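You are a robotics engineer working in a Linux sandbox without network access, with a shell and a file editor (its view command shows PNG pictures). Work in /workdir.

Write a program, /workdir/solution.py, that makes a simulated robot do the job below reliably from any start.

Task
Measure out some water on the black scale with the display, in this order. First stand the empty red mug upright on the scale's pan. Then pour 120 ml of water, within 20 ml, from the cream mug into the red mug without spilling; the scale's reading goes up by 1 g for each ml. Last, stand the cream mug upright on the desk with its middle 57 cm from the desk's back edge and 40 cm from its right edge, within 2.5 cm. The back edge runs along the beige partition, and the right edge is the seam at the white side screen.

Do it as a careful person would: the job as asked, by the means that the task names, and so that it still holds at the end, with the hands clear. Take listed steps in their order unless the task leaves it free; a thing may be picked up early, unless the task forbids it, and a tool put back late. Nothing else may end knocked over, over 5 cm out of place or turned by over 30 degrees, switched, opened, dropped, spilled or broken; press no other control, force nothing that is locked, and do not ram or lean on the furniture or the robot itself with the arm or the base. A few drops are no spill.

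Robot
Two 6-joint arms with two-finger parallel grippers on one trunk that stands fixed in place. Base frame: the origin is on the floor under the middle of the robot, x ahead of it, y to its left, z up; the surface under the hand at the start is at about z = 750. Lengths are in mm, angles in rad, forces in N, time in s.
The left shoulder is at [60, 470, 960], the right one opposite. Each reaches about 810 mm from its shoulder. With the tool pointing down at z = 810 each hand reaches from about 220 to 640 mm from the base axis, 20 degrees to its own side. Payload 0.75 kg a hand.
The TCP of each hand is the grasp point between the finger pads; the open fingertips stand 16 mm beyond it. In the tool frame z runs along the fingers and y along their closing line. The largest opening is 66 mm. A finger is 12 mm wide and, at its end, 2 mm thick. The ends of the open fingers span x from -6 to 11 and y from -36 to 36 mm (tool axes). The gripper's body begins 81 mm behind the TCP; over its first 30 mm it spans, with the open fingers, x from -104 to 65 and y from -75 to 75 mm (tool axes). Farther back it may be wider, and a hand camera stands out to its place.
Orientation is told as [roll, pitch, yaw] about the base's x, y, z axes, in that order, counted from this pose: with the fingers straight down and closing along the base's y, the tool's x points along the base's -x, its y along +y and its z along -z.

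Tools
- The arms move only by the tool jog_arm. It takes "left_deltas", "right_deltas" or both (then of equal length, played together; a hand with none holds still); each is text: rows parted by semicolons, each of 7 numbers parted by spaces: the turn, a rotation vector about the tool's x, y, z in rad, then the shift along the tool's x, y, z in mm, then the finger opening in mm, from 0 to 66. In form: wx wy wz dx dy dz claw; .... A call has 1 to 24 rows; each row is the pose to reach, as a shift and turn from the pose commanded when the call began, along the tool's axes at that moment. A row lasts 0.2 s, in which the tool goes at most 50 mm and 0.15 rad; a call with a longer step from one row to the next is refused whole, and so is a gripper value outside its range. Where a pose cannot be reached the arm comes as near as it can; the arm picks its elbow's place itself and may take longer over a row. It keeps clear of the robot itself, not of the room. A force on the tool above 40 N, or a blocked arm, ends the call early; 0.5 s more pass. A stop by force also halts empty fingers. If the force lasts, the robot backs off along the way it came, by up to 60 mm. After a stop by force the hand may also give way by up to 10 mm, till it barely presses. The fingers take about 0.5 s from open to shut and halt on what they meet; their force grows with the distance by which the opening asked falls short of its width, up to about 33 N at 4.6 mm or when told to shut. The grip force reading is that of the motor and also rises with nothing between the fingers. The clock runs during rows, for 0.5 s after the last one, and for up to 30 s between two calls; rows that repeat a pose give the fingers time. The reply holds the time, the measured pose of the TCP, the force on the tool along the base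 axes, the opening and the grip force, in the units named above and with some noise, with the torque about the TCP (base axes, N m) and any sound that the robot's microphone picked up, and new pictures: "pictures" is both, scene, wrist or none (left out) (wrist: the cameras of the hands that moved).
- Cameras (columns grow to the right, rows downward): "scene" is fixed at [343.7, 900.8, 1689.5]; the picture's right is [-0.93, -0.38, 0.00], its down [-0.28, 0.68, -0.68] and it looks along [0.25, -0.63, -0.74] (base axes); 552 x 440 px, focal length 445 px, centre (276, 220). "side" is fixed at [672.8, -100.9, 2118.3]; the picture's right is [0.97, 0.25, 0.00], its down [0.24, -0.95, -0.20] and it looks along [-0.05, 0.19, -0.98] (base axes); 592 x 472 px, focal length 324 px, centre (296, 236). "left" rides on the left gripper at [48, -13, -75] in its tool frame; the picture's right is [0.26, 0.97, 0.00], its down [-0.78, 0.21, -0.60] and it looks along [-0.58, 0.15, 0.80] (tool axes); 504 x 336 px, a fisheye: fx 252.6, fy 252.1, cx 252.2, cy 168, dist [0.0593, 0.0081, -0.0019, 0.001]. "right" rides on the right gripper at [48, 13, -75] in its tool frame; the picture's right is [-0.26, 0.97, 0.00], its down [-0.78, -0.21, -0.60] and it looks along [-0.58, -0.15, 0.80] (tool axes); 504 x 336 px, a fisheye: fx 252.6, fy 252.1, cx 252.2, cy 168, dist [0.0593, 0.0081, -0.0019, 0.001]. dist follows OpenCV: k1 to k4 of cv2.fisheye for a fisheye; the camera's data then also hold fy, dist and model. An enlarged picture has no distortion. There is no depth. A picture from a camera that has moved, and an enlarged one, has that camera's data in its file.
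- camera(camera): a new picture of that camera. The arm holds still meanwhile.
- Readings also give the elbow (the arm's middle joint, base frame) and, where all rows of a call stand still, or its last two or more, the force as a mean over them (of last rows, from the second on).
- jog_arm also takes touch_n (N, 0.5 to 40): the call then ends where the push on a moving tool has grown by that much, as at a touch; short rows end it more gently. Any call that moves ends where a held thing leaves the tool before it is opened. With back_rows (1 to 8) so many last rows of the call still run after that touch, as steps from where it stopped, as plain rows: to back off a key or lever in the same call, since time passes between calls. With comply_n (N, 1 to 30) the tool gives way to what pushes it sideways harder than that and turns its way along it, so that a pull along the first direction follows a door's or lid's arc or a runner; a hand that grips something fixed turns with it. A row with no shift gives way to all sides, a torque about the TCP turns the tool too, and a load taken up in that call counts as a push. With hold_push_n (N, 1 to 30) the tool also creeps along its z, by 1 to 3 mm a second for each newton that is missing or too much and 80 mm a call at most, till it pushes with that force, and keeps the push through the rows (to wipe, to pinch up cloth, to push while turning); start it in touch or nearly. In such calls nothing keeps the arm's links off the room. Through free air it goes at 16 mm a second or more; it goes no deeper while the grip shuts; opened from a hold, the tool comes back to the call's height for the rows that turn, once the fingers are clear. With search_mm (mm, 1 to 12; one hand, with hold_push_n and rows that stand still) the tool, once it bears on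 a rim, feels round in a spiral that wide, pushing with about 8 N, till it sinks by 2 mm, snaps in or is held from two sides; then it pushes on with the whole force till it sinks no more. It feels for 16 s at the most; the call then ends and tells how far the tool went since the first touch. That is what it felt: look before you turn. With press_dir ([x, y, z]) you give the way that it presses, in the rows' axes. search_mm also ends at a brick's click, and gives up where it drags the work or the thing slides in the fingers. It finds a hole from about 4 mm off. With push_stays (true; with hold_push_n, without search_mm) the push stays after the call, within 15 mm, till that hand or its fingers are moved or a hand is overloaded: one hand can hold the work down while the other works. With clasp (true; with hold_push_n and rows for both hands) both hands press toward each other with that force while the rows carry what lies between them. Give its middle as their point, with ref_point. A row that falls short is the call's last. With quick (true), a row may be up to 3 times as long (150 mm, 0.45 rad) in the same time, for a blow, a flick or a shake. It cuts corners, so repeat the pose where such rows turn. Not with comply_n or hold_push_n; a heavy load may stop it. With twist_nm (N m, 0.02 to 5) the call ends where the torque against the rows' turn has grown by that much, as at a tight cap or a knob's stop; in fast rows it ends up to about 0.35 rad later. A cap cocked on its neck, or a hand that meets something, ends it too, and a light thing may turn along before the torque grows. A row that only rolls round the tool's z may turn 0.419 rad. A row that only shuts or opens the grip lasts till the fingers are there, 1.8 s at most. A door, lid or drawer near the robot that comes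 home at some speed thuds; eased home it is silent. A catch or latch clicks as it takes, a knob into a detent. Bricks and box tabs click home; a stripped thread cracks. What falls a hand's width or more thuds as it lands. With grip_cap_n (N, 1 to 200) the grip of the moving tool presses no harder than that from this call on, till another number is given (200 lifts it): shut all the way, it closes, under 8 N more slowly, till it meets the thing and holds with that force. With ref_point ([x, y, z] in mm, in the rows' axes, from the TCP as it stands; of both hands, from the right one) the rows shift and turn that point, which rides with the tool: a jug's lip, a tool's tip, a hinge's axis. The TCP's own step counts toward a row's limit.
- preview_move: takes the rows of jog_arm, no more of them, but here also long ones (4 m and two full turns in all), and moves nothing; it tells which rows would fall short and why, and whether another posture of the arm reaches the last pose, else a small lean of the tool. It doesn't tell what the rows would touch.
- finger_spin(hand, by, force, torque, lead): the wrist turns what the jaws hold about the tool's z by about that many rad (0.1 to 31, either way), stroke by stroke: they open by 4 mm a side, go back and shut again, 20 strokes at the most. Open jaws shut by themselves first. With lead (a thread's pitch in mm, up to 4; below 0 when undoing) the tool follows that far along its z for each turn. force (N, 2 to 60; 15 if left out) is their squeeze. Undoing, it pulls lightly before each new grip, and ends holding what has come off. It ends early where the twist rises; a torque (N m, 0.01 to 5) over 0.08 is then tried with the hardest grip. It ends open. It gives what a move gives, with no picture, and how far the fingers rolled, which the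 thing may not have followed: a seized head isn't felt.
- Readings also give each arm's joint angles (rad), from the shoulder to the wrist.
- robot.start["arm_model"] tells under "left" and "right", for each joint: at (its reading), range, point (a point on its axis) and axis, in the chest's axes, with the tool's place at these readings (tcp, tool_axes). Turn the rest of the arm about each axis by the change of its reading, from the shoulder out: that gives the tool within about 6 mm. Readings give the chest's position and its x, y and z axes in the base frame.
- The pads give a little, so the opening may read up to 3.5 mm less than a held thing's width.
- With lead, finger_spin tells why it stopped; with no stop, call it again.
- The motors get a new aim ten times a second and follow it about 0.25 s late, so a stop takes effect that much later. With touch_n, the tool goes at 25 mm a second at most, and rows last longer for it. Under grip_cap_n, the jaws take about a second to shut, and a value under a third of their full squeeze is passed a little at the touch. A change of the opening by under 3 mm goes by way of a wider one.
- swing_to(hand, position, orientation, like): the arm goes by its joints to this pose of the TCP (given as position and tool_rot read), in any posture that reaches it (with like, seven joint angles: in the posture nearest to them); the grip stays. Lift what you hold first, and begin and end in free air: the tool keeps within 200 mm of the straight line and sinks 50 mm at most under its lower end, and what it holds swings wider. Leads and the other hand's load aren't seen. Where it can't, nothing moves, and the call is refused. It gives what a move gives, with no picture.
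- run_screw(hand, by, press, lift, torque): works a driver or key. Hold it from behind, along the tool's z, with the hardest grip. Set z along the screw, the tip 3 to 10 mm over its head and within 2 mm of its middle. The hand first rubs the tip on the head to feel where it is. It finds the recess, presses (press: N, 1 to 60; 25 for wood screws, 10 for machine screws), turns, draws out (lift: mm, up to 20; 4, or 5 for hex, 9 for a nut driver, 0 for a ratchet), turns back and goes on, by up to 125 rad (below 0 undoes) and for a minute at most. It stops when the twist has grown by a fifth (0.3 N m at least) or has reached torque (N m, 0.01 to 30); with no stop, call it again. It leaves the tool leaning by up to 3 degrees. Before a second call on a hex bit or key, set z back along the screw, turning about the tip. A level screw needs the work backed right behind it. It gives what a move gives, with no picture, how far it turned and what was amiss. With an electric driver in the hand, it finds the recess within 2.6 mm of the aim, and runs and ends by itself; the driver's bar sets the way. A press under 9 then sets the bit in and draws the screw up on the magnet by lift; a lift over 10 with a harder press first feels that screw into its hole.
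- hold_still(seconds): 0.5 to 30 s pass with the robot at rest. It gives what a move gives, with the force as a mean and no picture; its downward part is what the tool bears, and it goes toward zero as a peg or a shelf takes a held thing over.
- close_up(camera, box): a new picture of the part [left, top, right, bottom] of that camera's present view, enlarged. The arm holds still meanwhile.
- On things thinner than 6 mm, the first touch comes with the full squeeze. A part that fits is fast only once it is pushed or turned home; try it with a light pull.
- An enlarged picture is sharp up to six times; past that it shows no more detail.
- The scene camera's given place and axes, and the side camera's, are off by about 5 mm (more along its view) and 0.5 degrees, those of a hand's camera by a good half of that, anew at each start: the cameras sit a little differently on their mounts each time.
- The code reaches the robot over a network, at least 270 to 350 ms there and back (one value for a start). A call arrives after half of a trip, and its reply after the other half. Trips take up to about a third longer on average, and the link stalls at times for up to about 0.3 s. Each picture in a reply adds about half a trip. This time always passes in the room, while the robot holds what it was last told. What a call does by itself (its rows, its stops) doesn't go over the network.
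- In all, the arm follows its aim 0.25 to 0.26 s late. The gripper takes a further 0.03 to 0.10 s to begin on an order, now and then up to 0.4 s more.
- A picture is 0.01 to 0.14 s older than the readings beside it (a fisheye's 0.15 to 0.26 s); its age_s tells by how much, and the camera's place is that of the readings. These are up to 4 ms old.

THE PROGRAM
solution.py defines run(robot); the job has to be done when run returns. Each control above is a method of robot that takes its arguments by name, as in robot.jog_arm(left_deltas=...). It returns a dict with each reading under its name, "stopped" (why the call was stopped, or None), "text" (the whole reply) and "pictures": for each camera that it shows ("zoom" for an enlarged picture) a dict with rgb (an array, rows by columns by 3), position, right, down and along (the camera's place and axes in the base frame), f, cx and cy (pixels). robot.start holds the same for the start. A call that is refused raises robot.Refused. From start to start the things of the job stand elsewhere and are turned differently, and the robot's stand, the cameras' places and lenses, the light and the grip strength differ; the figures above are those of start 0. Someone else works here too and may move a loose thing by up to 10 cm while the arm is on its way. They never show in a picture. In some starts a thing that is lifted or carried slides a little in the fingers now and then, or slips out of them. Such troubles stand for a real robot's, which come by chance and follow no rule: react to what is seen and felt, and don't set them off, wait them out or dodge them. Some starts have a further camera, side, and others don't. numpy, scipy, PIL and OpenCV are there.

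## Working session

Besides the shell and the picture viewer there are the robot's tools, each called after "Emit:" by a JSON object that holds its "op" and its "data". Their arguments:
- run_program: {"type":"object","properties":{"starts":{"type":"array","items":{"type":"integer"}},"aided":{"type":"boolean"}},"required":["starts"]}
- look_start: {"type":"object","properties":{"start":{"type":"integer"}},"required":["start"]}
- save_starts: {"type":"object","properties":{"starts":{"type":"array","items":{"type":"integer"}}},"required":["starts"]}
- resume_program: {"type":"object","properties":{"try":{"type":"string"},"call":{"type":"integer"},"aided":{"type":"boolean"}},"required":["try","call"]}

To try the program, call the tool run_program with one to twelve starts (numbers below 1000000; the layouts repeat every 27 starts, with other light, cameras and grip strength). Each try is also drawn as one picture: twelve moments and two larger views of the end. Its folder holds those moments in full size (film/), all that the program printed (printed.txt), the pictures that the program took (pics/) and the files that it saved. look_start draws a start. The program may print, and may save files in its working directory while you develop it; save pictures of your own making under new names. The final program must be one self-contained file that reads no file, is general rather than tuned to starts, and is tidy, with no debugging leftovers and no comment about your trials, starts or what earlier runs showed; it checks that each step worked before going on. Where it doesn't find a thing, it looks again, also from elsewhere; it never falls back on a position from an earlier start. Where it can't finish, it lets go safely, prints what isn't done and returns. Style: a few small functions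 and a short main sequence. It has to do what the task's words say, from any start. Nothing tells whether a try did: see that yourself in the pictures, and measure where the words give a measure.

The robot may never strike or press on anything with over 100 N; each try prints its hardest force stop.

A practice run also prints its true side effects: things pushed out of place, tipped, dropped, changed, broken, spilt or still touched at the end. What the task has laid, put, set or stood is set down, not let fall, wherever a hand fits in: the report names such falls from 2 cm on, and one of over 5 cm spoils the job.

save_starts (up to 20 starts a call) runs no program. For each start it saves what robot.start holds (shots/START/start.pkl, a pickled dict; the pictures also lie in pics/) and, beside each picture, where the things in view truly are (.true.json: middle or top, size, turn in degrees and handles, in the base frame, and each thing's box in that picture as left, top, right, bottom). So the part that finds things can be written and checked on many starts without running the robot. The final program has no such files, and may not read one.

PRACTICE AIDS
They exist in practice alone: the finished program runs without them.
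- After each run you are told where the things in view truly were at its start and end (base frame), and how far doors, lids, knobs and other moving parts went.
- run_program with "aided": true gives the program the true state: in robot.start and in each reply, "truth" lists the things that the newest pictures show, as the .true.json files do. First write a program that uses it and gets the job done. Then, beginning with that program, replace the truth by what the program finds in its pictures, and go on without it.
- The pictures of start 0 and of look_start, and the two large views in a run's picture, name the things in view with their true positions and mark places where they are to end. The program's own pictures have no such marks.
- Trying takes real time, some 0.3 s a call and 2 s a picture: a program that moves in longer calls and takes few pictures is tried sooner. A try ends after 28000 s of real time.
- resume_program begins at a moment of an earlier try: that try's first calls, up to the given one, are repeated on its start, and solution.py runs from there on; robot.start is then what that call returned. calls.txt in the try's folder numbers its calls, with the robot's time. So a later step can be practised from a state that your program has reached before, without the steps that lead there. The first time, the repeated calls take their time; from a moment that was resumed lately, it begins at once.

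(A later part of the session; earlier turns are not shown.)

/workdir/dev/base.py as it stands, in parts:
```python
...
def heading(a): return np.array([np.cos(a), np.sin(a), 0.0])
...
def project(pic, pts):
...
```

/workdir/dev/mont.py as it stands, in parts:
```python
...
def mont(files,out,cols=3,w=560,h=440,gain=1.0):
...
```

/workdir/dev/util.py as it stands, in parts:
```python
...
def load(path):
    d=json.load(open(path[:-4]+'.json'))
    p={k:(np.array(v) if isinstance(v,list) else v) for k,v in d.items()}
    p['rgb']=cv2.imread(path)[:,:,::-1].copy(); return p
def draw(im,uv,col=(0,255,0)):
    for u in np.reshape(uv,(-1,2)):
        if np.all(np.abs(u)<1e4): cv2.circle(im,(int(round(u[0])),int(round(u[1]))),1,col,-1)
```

```bash
cd /workdir; grep "^#" runs/005_start4/printed.txt | cut -c1-120
```

```text
# rswing dp [ 3.5  3.4 -8.6] dq [ 7 30 -1 -2  5  5] q [ 0.48 -0.14  1.43  0.    1.86 -0.02] F [11.9, 7.0, 9.3]
# swing dp [ 0.3  1.1 -2.1] dq [ 0  5 -5 -6  9  8] q [ 0.76  0.35  1.55 -0.01  0.74  0.02] F [3.2, -2.6, 6.4]
# same dp [ 0.3  1.  -2.6] dq [ 0  7 -3 -6  7  8] q [ 0.76  0.35  1.55 -0.01  0.74  0.02] F [2.8, -2.0, 6.3]
# hold dp [-0.1  1.3 -3.8] dq [ 0  7 -1 -6  6  8] q [ 0.76  0.35  1.55 -0.01  0.74  0.02] F [0.9, 1.0, 5.1]
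# z5 dp [-1.2  1.8 -9.7] dq [ 0 13  8 -6 -1  8] q [ 0.76  0.34  1.54 -0.01  0.76  0.02] F [-5.5, 4.6, -1.8]
# z10 dp [ -2.5   3.  -15. ] dq [ 0 18 16 -6 -2  6] q [ 0.76  0.34  1.53 -0.01  0.77  0.02] F [-9.0, 8.5, -5.3]
# z20 dp [ -2.6   3.2 -20.8] dq [ 2 28 18 -7 -4  6] q [ 0.76  0.33  1.51 -0.01  0.8   0.01] F [-6.5, 5.8, -6.9]
# z30 dp [ -2.    2.6 -24.9] dq [ 2 37 15 -7 -3  4] q [ 0.76  0.32  1.49 -0.01  0.83  0.01] F [-3.4, 3.1, -8.3]
# z40 dp [ -1.6   2.2 -28.5] dq [ 2 43 14 -7 -3  5] q [ 0.76  0.31  1.47 -0.01  0.86  0.01] F [-1.4, 1.3, -9.5]
# z60 dp [ -1.3   1.3 -28.7] dq [ 2 41 18 -5 -6  5] q [ 0.76  0.3   1.42 -0.01  0.92  0.01] F [-1.6, 1.7, -9.4]
# z50 dp [  0.7  -0.2 -17.8] dq [ 2 36 -6 -7  9  5] q [ 0.76  0.3   1.45 -0.01  0.89  0.01] F [12.7, -11.7, 2.9]
# z40 dp [  0.1   0.4 -14.2] dq [ 2 27 -4 -7  9  5] q [ 0.76  0.31  1.47 -0.01  0.86  0.01] F [10.4, -11.6, 4.0]
# z30 dp [ -0.1   0.7 -10.1] dq [ 2 20 -4 -7  8  4] q [ 0.76  0.32  1.49 -0.01  0.83  0.01] F [8.1, -7.2, 4.4]
# z20 dp [ 0.   0.5 -4.7] dq [ 2 11 -4 -7  8  6] q [ 0.76  0.33  1.51 -0.01  0.8   0.01] F [4.7, -4.1, 5.6]
# z0 dp [-0.7  1.1 -1.4] dq [ 2  3 -1 -8  9  6] q [ 0.76  0.35  1.55 -0.01  0.74  0.02] F [3.7, -1.5, 6.9]
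# r5 dp [-2.9  3.1 -7.6] dq [ 2  4 14 -8 -2  6] q [ 0.76  0.36  1.53 -0.01  0.75  0.02] F [-12.5, 13.4, -3.9]
# r10 dp [-3.   3.2 -8.9] dq [ 2  4 19 -6 -4  6] q [ 0.76  0.38  1.5  -0.01  0.76  0.01] F [-13.0, 13.5, -2.6]
# r20 dp [-3.2  3.4 -9. ] dq [ 2  4 20 -7 -3  5] q [ 0.76  0.41  1.45 -0.01  0.78  0.01] F [-13.6, 12.7, -3.0]
# r30 dp [-3.2  3.1 -8.6] dq [ 3  4 18 -7 -2  5] q [ 0.76  0.44  1.4  -0.01  0.8   0.01] F [-14.5, 13.8, -2.9]
# r20 dp [ -0.7   0.8 -20. ] dq [ 2 37 -4 -7  7  5] q [ 0.76  0.41  1.45 -0.01  0.78  0.01] F [13.4, -12.2, 1.0]
# r10 dp [ -0.6   0.9 -23.2] dq [ 2 44 -6 -8  9  6] q [ 0.76  0.38  1.5  -0.01  0.76  0.01] F [14.9, -14.2, -0.1]
# r0 dp [ -0.1   0.4 -21.9] dq [ 2 45 -8 -8  7  6] q [ 0.76  0.35  1.55 -0.01  0.74  0.02] F [14.3, -13.8, -0.7]
# r-10 dp [ -0.4   1.  -21. ] dq [ 2 44 -5 -8  9  5] q [ 0.76  0.31  1.6  -0.01  0.73  0.02] F [14.6, -13.3, -1.2]
# t5 dp [ -4.4   1.9 -11.2] dq [ 6 11 15 -9  1  7] q [ 0.75  0.35  1.55  0.    0.74 -0.  ] F [-11.4, 8.8, -3.5]
# t10 dp [ -3.4   1.8 -10. ] dq [ 4 10 13 -5  2  4] q [ 0.74  0.35  1.55  0.01  0.74 -0.02] F [-13.5, 9.7, -3.7]
# t20 dp [-3.4  1.8 -9.5] dq [ 3 10 12 -5  2  4] q [ 0.72  0.35  1.55  0.02  0.74 -0.05] F [-10.6, 8.2, -3.7]
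# t30 dp [-4.   1.  -8.8] dq [ 5  8 12 -7  0  6] q [ 0.69  0.35  1.55  0.04  0.74 -0.08] F [-13.7, 9.3, -2.7]
# t20 dp [-1.6  2.8 -8.9] dq [-2 10  8  0  2 -3] q [ 0.72  0.35  1.55  0.02  0.74 -0.05] F [-10.2, 9.9, -2.1]
# t10 dp [-1.4  2.6 -8.9] dq [-1 12  7 -1  4 -3] q [ 0.74  0.35  1.55  0.01  0.74 -0.02] F [-2.3, 3.9, 1.7]
# t0 dp [-1.5  2.4 -8.9] dq [-2 12  7 -1  4 -1] q [ 0.76  0.35  1.55 -0.01  0.74  0.02] F [-2.1, 2.1, 1.4]
# t-10 dp [-1.2  3.  -9.2] dq [-2 12  7  0  4 -3] q [ 0.78  0.35  1.55 -0.02  0.74  0.05] F [-5.8, 6.2, -0.6]
# fast up dp [ -1.6   0.4 -28. ] dq [ 3 39 21 -4 -4  3] q [ 0.76  0.29  1.37 -0.01  0.99  0.01] F [-1.3, 0.3, -8.3]
# hold1 dp [ -1.2   0.5 -26.8] dq [ 2 39 17 -4 -1  3] q [ 0.76  0.29  1.37 -0.01  0.99  0.01] F [-0.3, -1.2, -8.2]
# hold5 dp [ -0.9   0.5 -23.6] dq [ 2 36 12 -4  1  3] q [ 0.76  0.29  1.37 -0.01  0.99  0.01] F [2.6, -3.0, -4.7]
# tilt10 dp [ -0.6  -0.1 -20.1] dq [  4  30   8 -10   1   3] q [ 0.69  0.29  1.37  0.22  0.99 -0.09] F [3.2, -4.1, -0.6]
# tilt20 dp [ -0.2  -0.4 -10. ] dq [  4  16   1 -10   3   6] q [ 0.63  0.31  1.38  0.43  1.01 -0.18] F [0.4, -1.4, 1.4]
# tilt40 dp [ 0.5 -0.4 -2.3] dq [  4   2   1 -12  -8   7] q [ 0.51  0.35  1.41  0.84  1.1  -0.34] F [2.6, -3.2, 5.2]
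# tilt41 dp [-0.2  0.5 -4. ] dq [ 2  6  1 -9  1  2] q [ 0.51  0.36  1.41  0.85  1.11 -0.35] F [-1.4, -0.3, 3.6]
# tilt42 dp [ 0.   0.1 -3.6] dq [  3   4  -1 -11  -3   1] q [ 0.5   0.36  1.41  0.87  1.11 -0.36] F [-0.6, -1.5, 3.3]
# tilt43 dp [ 0.3 -0.3 -3.4] dq [ 3  4 -1 -9 -3 -1] q [ 0.5   0.36  1.41  0.89  1.12 -0.36] F [2.6, -2.6, 6.6]
# tilt44 dp [ 0.5 -0.2 -3.7] dq [  3   6  -1 -11  -3   3] q [ 0.49  0.37  1.41  0.91  1.12 -0.37] F [1.1, -2.2, 4.5]
# tilt45 dp [ 0.3  0.2 -5.1] dq [  2   8  -1 -10  -1   2] q [ 0.49  0.37  1.41  0.93  1.13 -0.37] F [-3.2, 0.6, 2.9]
# tilt43 dp [ 0.6  1.5 -9.1] dq [-4 16  3  0  6 -6] q [ 0.5   0.36  1.41  0.89  1.12 -0.36] F [2.8, 0.0, 2.8]
# tilt41 dp [  0.    1.8 -13.8] dq [-5 23  7  2  8 -7] q [ 0.51  0.36  1.41  0.85  1.11 -0.35] F [-3.4, 3.6, -1.8]
# tilt39 dp [ -0.1   1.9 -18.5] dq [-5 29  8  0  7 -7] q [ 0.52  0.35  1.4   0.82  1.1  -0.34] F [-2.7, 2.7, -5.0]
# tilt30 dp [ -0.4   1.1 -27.4] dq [-3 44 13  5  6 -4] q [ 0.56  0.33  1.39  0.64  1.05 -0.27] F [1.2, 0.1, -6.3]
# swing dp [  1.2  -1.  -11.5] dq [ 2 33 -4 -2 -5 -5] q [ 0.49  0.07  1.86 -0.    1.21  0.19] F [12.5, -8.1, -1.1]
# same dp [  0.3   0.  -11.8] dq [ 1 32  1  0 -5 -5] q [ 0.49  0.07  1.86 -0.    1.21  0.19] F [13.1, -6.2, -0.5]
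# hold dp [ -0.5   0.4 -11.7] dq [ 1 30  3  0 -3 -5] q [ 0.49  0.07  1.86 -0.    1.21  0.19] F [9.2, -5.5, -3.7]
# z5 dp [ -3.3   1.8 -14.8] dq [ 1 31 14  0 -4 -5] q [ 0.49  0.07  1.85 -0.    1.23  0.19] F [1.3, -0.4, -7.4]
# z10 dp [ -3.6   2.  -16.5] dq [ 1 32 17  0 -6 -5] q [ 0.49  0.06  1.83 -0.    1.25  0.19] F [-0.3, 0.5, -9.4]
# z20 dp [ -3.6   1.9 -16. ] dq [ 1 30 17  0 -6 -5] q [ 0.49  0.05  1.81 -0.    1.28  0.19] F [-1.3, 0.5, -9.4]
# z30 dp [ -3.1   1.5 -15.7] dq [ 1 30 17  0 -6 -5] q [ 0.49  0.04  1.79 -0.    1.31  0.19] F [-0.1, 0.3, -9.8]
# z40 dp [ -2.4   0.9 -16.2] dq [ 1 33 16  0 -5 -5] q [ 0.49  0.03  1.76 -0.    1.34  0.19] F [-1.0, 0.2, -9.2]
# z60 dp [ -1.7   0.3 -16.2] dq [ 1 32 16  0 -6 -3] q [ 0.49  0.02  1.71 -0.    1.41  0.19] F [-1.2, 0.4, -8.8]
# z50 dp [ 0.3 -0.5 -8.1] dq [ 1 26 -4  0  6 -3] q [ 0.49  0.03  1.74 -0.    1.37  0.19] F [12.3, -7.4, 3.7]
# z40 dp [ 0.5 -0.3 -5.7] dq [ 1 19 -3  0  4 -3] q [ 0.49  0.03  1.76 -0.    1.34  0.19] F [7.8, -5.3, 4.5]
# z30 dp [ 0.   0.2 -2.7] dq [-1  9 -4  0  4 -3] q [ 0.49  0.04  1.79 -0.    1.31  0.19] F [5.8, -4.0, 5.2]
# z20 dp [-0.4  0.3  0.6] dq [-1  0 -4  0  7 -3] q [ 0.49  0.05  1.81 -0.    1.28  0.19] F [2.9, -2.0, 6.8]
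# z0 dp [-0.4  0.7  1.4] dq [-1 -1 -2  0  9 -3] q [ 0.49  0.07  1.86 -0.    1.21  0.19] F [3.0, -1.9, 6.8]
# r5 dp [-4.4  1.9 -4.5] dq [ 1  1 16  0 -1 -1] q [ 0.49  0.09  1.84 -0.    1.22  0.19] F [-12.5, 5.6, -3.0]
# r10 dp [-4.4  1.5 -4.1] dq [ 2 -2 16  0 -4  2] q [ 0.48  0.1   1.82 -0.    1.22  0.18] F [-12.6, 5.5, -3.7]
# r20 dp [-3.8  1.7 -4.4] dq [ 1  1 15  0 -3 -1] q [ 0.48  0.13  1.78 -0.    1.23  0.18] F [-12.6, 6.3, -4.0]
# r30 dp [-4.   1.1 -5.1] dq [ 2  2 16  0 -4  1] q [ 0.47  0.16  1.73 -0.    1.24  0.17] F [-15.0, 5.8, -3.7]
# r20 dp [  0.3   1.1 -11.5] dq [-4 33 -4  0  5 -4] q [ 0.48  0.13  1.78 -0.    1.23  0.18] F [14.6, -7.4, 2.2]
# r10 dp [  0.6   1.7 -12.1] dq [-5 35 -4  0  3 -7] q [ 0.48  0.1   1.82 -0.    1.22  0.18] F [14.4, -7.1, 1.9]
# r0 dp [  0.8   1.3 -11.3] dq [-5 35 -4  0  3 -6] q [ 0.49  0.07  1.86 -0.    1.21  0.19] F [14.8, -7.7, 1.3]
# r-10 dp [  0.4   1.2 -11.3] dq [-4 34 -2  2  1 -7] q [ 0.49  0.04  1.89 -0.    1.2   0.19] F [14.9, -6.1, 1.2]
# t5 dp [-4.1  1.8 -6.7] dq [ 0  5 16  0 -4  0] q [ 0.47  0.07  1.86 -0.    1.21  0.17] F [-11.9, 5.0, -4.3]
# t10 dp [-3.3  0.9 -6. ] dq [ 2  8 11  0 -3  1] q [ 0.46  0.07  1.86 -0.    1.21  0.16] F [-9.4, 3.3, -3.6]
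# t20 dp [-2.2 -0.3 -5.7] dq [ 2 12  5  0 -2  2] q [ 0.43  0.06  1.87 -0.    1.21  0.13] F [1.8, -0.9, -1.4]
# t30 dp [-1.3 -1.  -5.8] dq [ 2 14  3  0 -1  2] q [ 0.41  0.06  1.87 -0.    1.21  0.11] F [3.9, -2.0, 2.5]
# t20 dp [-1.2  1.9 -6. ] dq [-5 12  5  0 -2 -5] q [ 0.43  0.06  1.87 -0.    1.21  0.13] F [-4.2, 3.2, -3.4]
# t10 dp [-2.3  2.6 -5.7] dq [-4  8 11  2 -3 -6] q [ 0.46  0.07  1.86 -0.    1.21  0.16] F [-10.1, 5.6, -4.4]
# t0 dp [-3.   3.2 -5.5] dq [-5  2 17  2 -3 -6] q [ 0.49  0.07  1.86 -0.    1.21  0.19] F [-13.0, 6.2, -4.0]
# t-10 dp [-2.4  2.8 -4.8] dq [-4  3 14  2 -5 -6] q [ 0.52  0.08  1.85 -0.    1.21  0.22] F [-12.6, 8.4, -4.5]
# fast up dp [ -1.   -1.1 -16.7] dq [ 4 31 17  2 -9  4] q [ 0.49  0.01  1.66 -0.    1.47  0.19] F [-0.8, 0.0, -9.1]
# hold1 dp [ -0.8  -1.1 -15.2] dq [ 4 31 14  2 -5  4] q [ 0.49  0.01  1.66 -0.    1.47  0.19] F [-0.8, 0.1, -7.4]
# hold5 dp [ -0.2  -1.2 -13.5] dq [ 2 30 10  2 -5  4] q [ 0.49  0.01  1.66 -0.    1.47  0.19] F [2.4, -0.9, -4.1]
# tilt10 dp [  1.4  -0.6 -10.4] dq [ 3 29 -1 -7  2  7] q [ 0.39 -0.    1.68  0.18  1.45  0.07] F [14.8, -6.4, 6.3]
# tilt20 dp [ 2.  -0.3 -9.7] dq [  5  27  -3 -12  -2   8] q [ 0.3  -0.    1.72  0.35  1.44 -0.05] F [14.2, -5.0, 4.7]
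# tilt40 dp [ 1.1  0.2 -1.2] dq [  5   4  -6 -14  -1   6] q [ 0.13  0.04  1.79  0.69  1.48 -0.29] F [1.6, -1.3, 4.8]
# tilt41 dp [ 1.5  0.3 -1. ] dq [ 2  5 -6 -9 -2  4] q [ 0.12  0.04  1.79  0.71  1.49 -0.3 ] F [1.2, -1.8, 4.7]
# tilt42 dp [ 1.3  0.6 -1.3] dq [  3   2  -2 -11  -4   5] q [ 0.12  0.04  1.79  0.72  1.49 -0.31] F [2.1, -1.3, 4.0]
# tilt43 dp [ 0.9  0.7 -1.3] dq [ 0  1 -1 -6 -6  4] q [ 0.11  0.05  1.8   0.74  1.5  -0.32] F [2.7, -1.3, 4.5]
# tilt44 dp [ 0.8  0.3 -1.4] dq [  3   1  -2 -12  -5   6] q [ 0.1   0.05  1.8   0.75  1.5  -0.33] F [0.7, -1.1, 3.5]
# tilt45 dp [ 0.5  0.1 -1.7] dq [  4   2  -6 -13  -4   5] q [ 0.1   0.05  1.8   0.77  1.51 -0.35] F [2.4, -1.1, 4.2]
# tilt43 dp [-1.4  1.  -5. ] dq [-2 12  4 -3  6  0] q [ 0.11  0.05  1.8   0.74  1.5  -0.32] F [-7.7, 1.4, -2.0]
# tilt41 dp [-2.6  1.1 -8.6] dq [-4 19 11  0  8 -4] q [ 0.12  0.04  1.79  0.71  1.49 -0.3 ] F [-7.9, 2.5, -5.5]
# tilt39 dp [ -1.8   1.6 -10.7] dq [-5 25 10  1 10 -6] q [ 0.14  0.03  1.78  0.67  1.48 -0.28] F [-3.0, 0.4, -5.8]
# tilt30 dp [ -1.3   1.3 -15. ] dq [-4 34 13  2  5 -1] q [ 0.21  0.01  1.75  0.53  1.45 -0.17] F [-0.9, 0.3, -8.1]
```

```bash
cd /workdir; ls runs/005_start4/pics/*_left.png; python3 - <<'E'
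import sys; sys.path.insert(0,'dev')
from base import *; from util import *; from mont import mont
a=np.linspace(0,2*np.pi,32)
ring=lambda c,r:np.array(c)+r*np.stack([np.cos(a),np.sin(a),0*a],1)
def poly(c): c=np.array(c,float); return np.concatenate([np.linspace(c[i],c[(i+1)%len(c)],12) for i in range(len(c))])
pts=np.concatenate([poly([[648,43,750],[663,-105,750],[872,-83,750],[857,65,750]]),poly([[706,388,750],[686,241,750],[894,212,750],[914,359,750]]),poly([[409,235,768],[629,235,768],[629,405,768],[409,405,768]]),ring((480,20,845),39),ring((340.7,132.2,845),39),np.linspace([1000,-250,750],[1000,900,750],60),np.linspace([250,-250,750],[1000,-250,750],40)])
ims=[]
for f in sorted(glob.glob('runs/005_start4/pics/*_left.png')):
    p=load(f); im=p['rgb'][:,:,::-1].copy(); draw(im,project(p,pts)); ims.append(im)
mont(ims,'tmp/m.png',3,600,400,1.3)
E
```

```text
runs/005_start4/pics/000_left.png
runs/005_start4/pics/003_left.png
runs/005_start4/pics/012_left.png
runs/005_start4/pics/018_left.png
runs/005_start4/pics/044_left.png
runs/005_start4/pics/051_left.png
runs/005_start4/pics/060_left.png
runs/005_start4/pics/069_left.png
runs/005_start4/pics/075_left.png
runs/005_start4/pics/101_left.png
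runs/005_start4/pics/108_left.png
```

View /workdir/tmp/m.png

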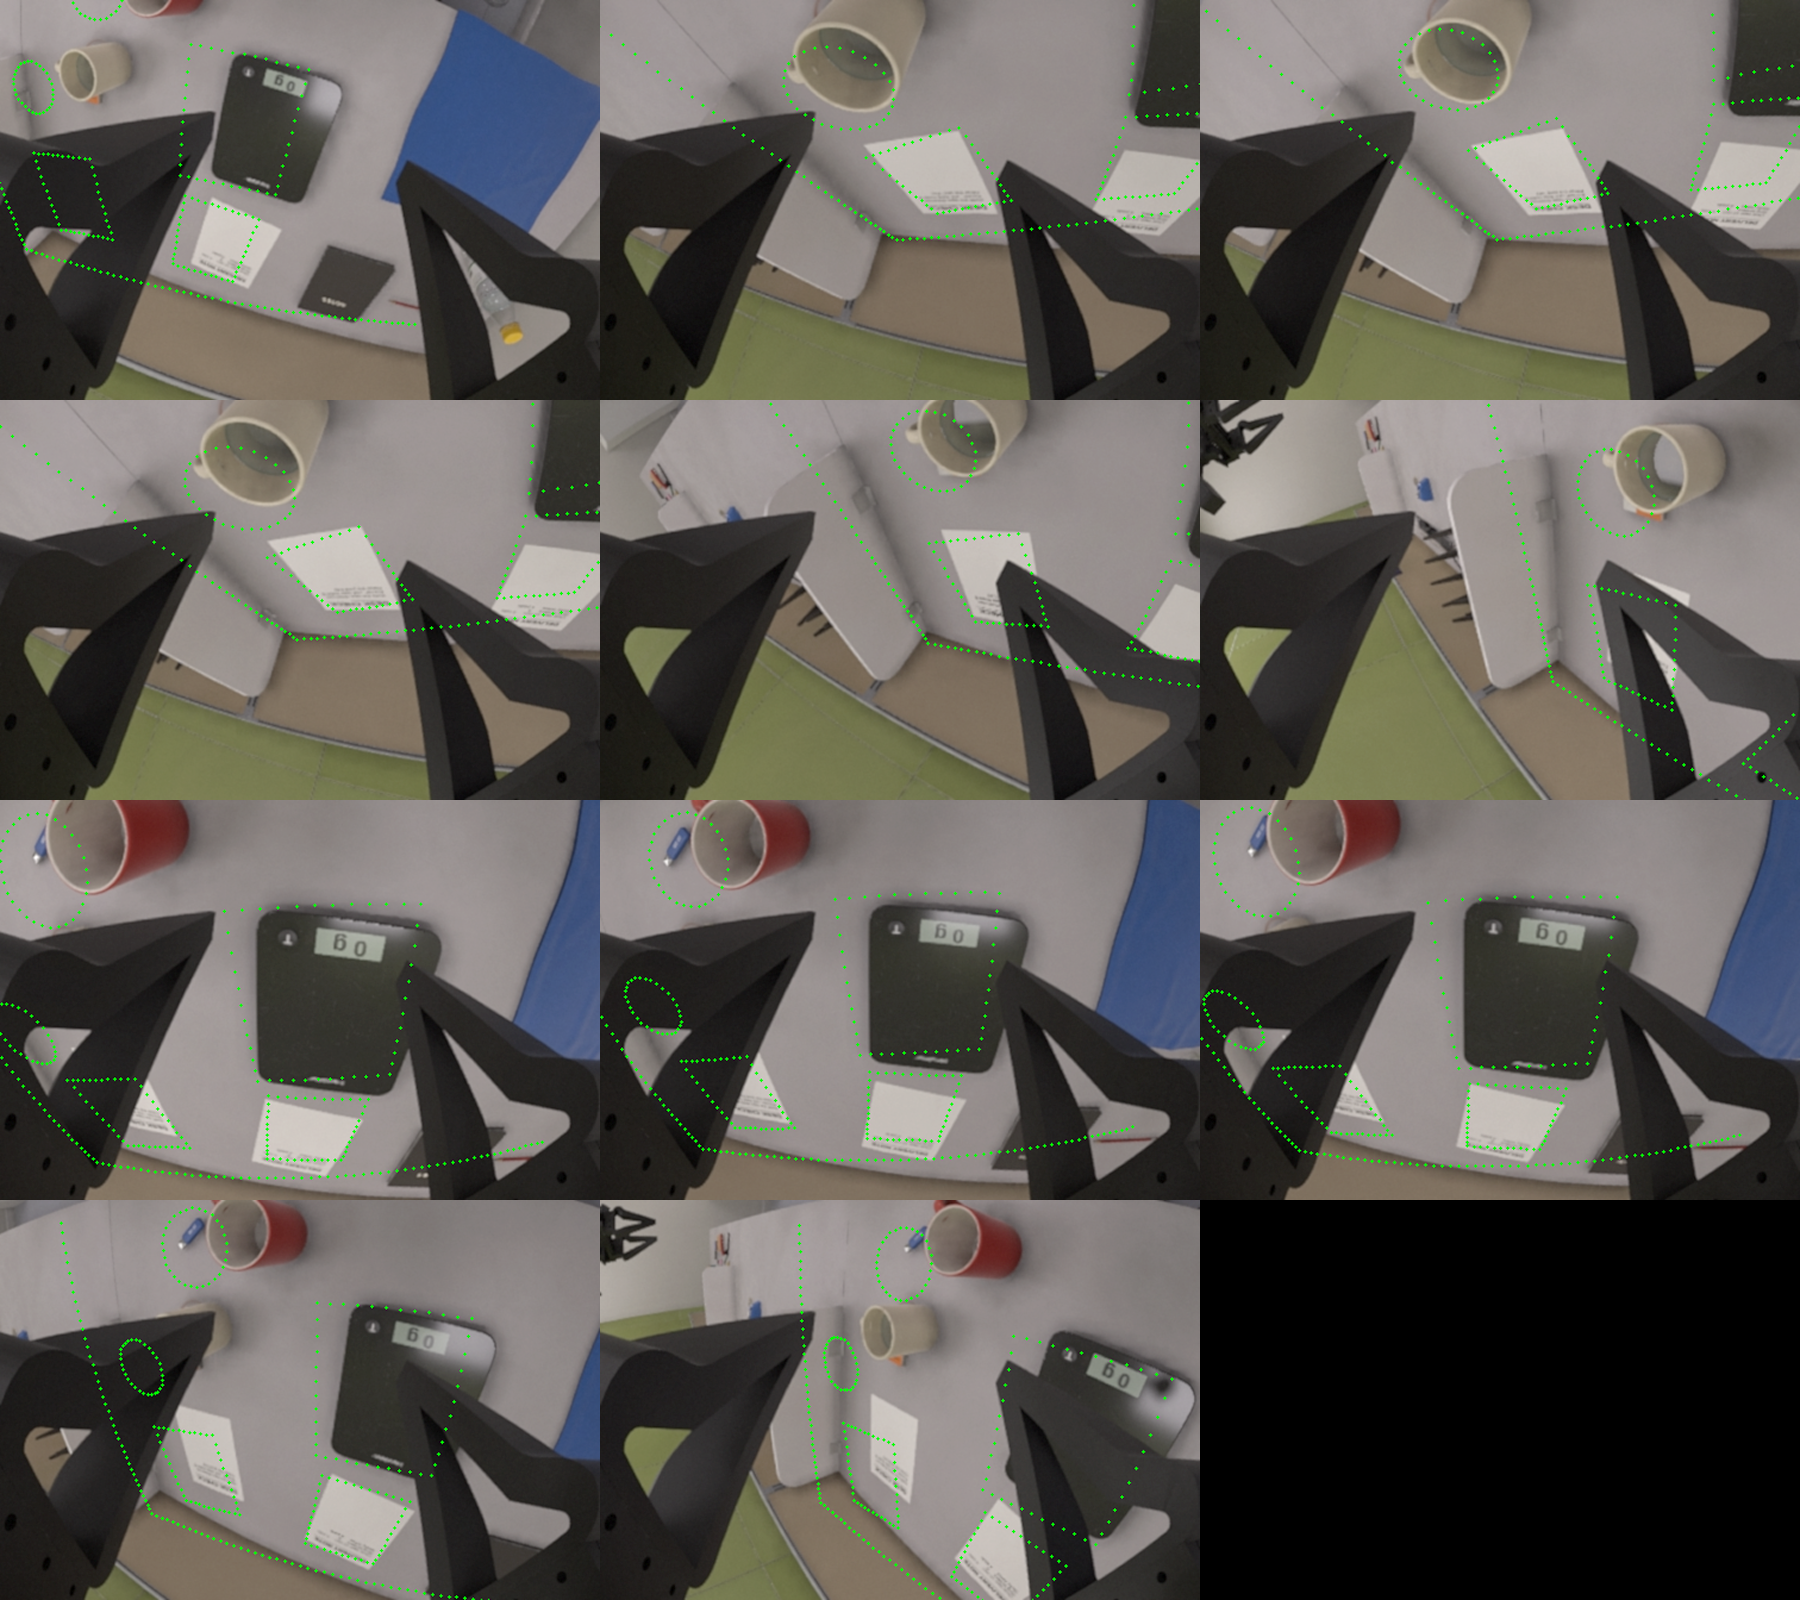

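```bash
cd /workdir; python3 - <<'E'
import sys; sys.path.insert(0,'dev')
from base import *; from util import *; from mont import mont
ims=[]
for s,c in [(0,'scene'),(4,'left'),(10,'scene'),(26,'scene'),(9,'left'),(5,'side')]:
    st=pickle.load(open(f'shots/{s}/start.pkl','rb')); rgb=st['pictures'][c]['rgb'].astype(np.float32)
    g=cv2.GaussianBlur(rgb,(0,0),0.7); L=np.log(g+12)
    yel=(L[...,0]+L[...,1])/2-L[...,2]; red=L[...,0]-L[...,1]
    m=g.mean(2); sel=m>np.percentile(m,55)
    print(s,c,np.median(rgb[sel],0),np.median(yel[sel]),np.median(red[sel]))
    yel-=np.median(yel[sel]); red-=np.median(red[sel])
    f=lambda a,k:cv2.cvtColor(np.clip(128+a*k,0,255).astype(np.uint8),cv2.COLOR_GRAY2BGR)
    ims+=[rgb[:,:,::-1].astype(np.uint8),f(yel,400),f(red,400)]
mont(ims,'tmp/m.png',6,330,270)
E
```

```text
0 scene [118. 105.  94.] 0.14481592 0.106974125
4 left [131. 123. 122.] 0.041613102 0.059497833
10 scene [140. 130. 123.] 0.08123493 0.06957936
26 scene [138. 117. 100.] 0.20587778 0.14788914
9 left [122. 113. 113.] 0.062758446 0.059987545
5 side [128. 121. 116.] 0.06314421 0.047326565
```

View /workdir/tmp/m.png

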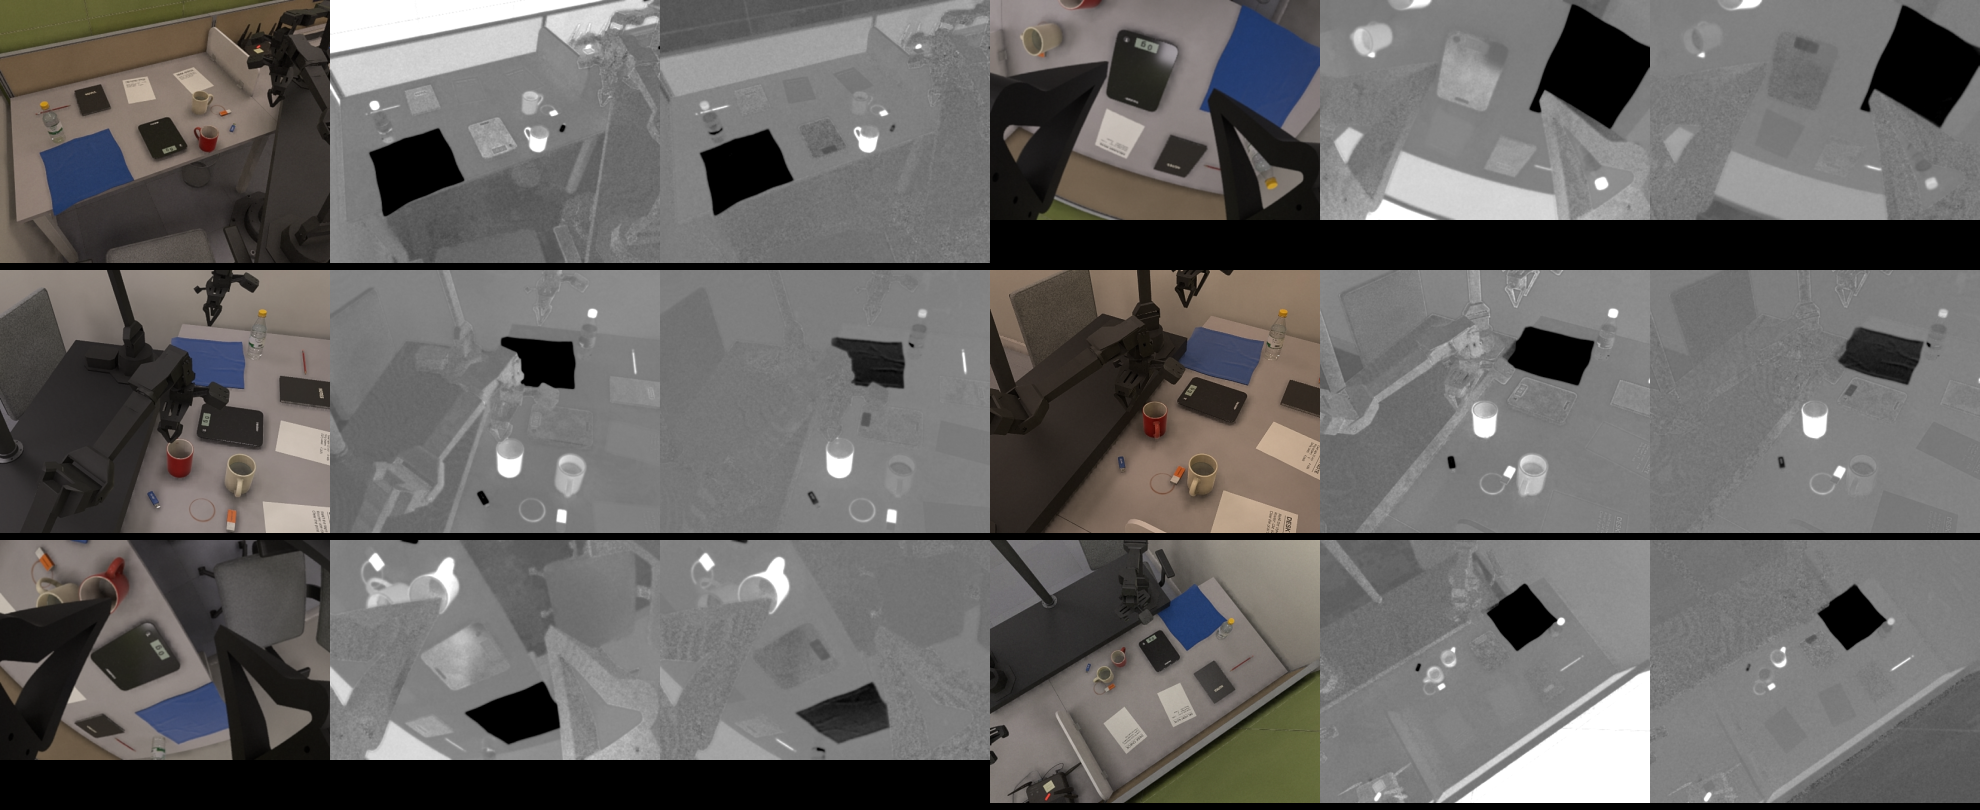

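```bash
cd /workdir; python3 - <<'E'
import sys; sys.path.insert(0,'dev')
from base import *; from util import *; from mont import mont
def ortho(p,o,ex,ey,w,h,res):
    u,v=np.meshgrid((np.arange(w)-w/2)*res,(np.arange(h)-h/2)*res)
    uv=project(p,np.array(o)+u[...,None]*ex+v[...,None]*ey).astype(np.float32)
    return cv2.remap(p['rgb'][:,:,::-1],uv[...,0],uv[...,1],cv2.INTER_CUBIC)
ims=[]
for n in ['002','006']:
    im=ortho(load(f'runs/004_start4/pics/{n}_zoom.png'),(519,320,768),np.array([0,-1,0]),np.array([-1,0,0]),660,840,1/3)
    g=cv2.GaussianBlur(im,(0,0),1.2).mean(2)
    row=g[400]; col=g[:,200]
    d=np.gradient(row); print('width',(np.argmin(d)-330)/3,(np.argmax(d)-330)/3)
    d=np.gradient(col); print('len',(np.argmin(d)-420)/3,(np.argmax(d)-420)/3)
    m=((im[...,1].astype(int)>im[...,2]+2)&(g>90)).astype(np.uint8)
    k,l,st,c=cv2.connectedComponentsWithStats(m); i=1+np.argmax(st[1:,4]); r=cv2.minAreaRect(cv2.findNonZero((l==i).astype(np.uint8))); print((np.array(r[0])-[330,420])/3,np.array(r[1])/3,r[2])
    ims.append(im)
# handle plane view
p=load('runs/004_start4/pics/004_zoom.png'); d=heading(np.radians(-136))
p['position']=p['position']+np.array([12.,-8,0])
im=ortho(p,np.array([340.7,132.2,797]),d,np.array([0,0,-1]),660,840,1/4); ims.append(im)
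mont(ims,'tmp/m.png',3,660,840,1.3)
E
```

```text
width -93.0 78.33333333333333
len -100.33333333333333 120.66666666666667
[-9.5        97.66666667] [24.         60.33333333] 90.0
width -78.66666666666667 89.66666666666667
len -112.66666666666667 -111.33333333333333
[ 5.83333333 82.5       ] [23.66666667 59.66666667] 90.0
```

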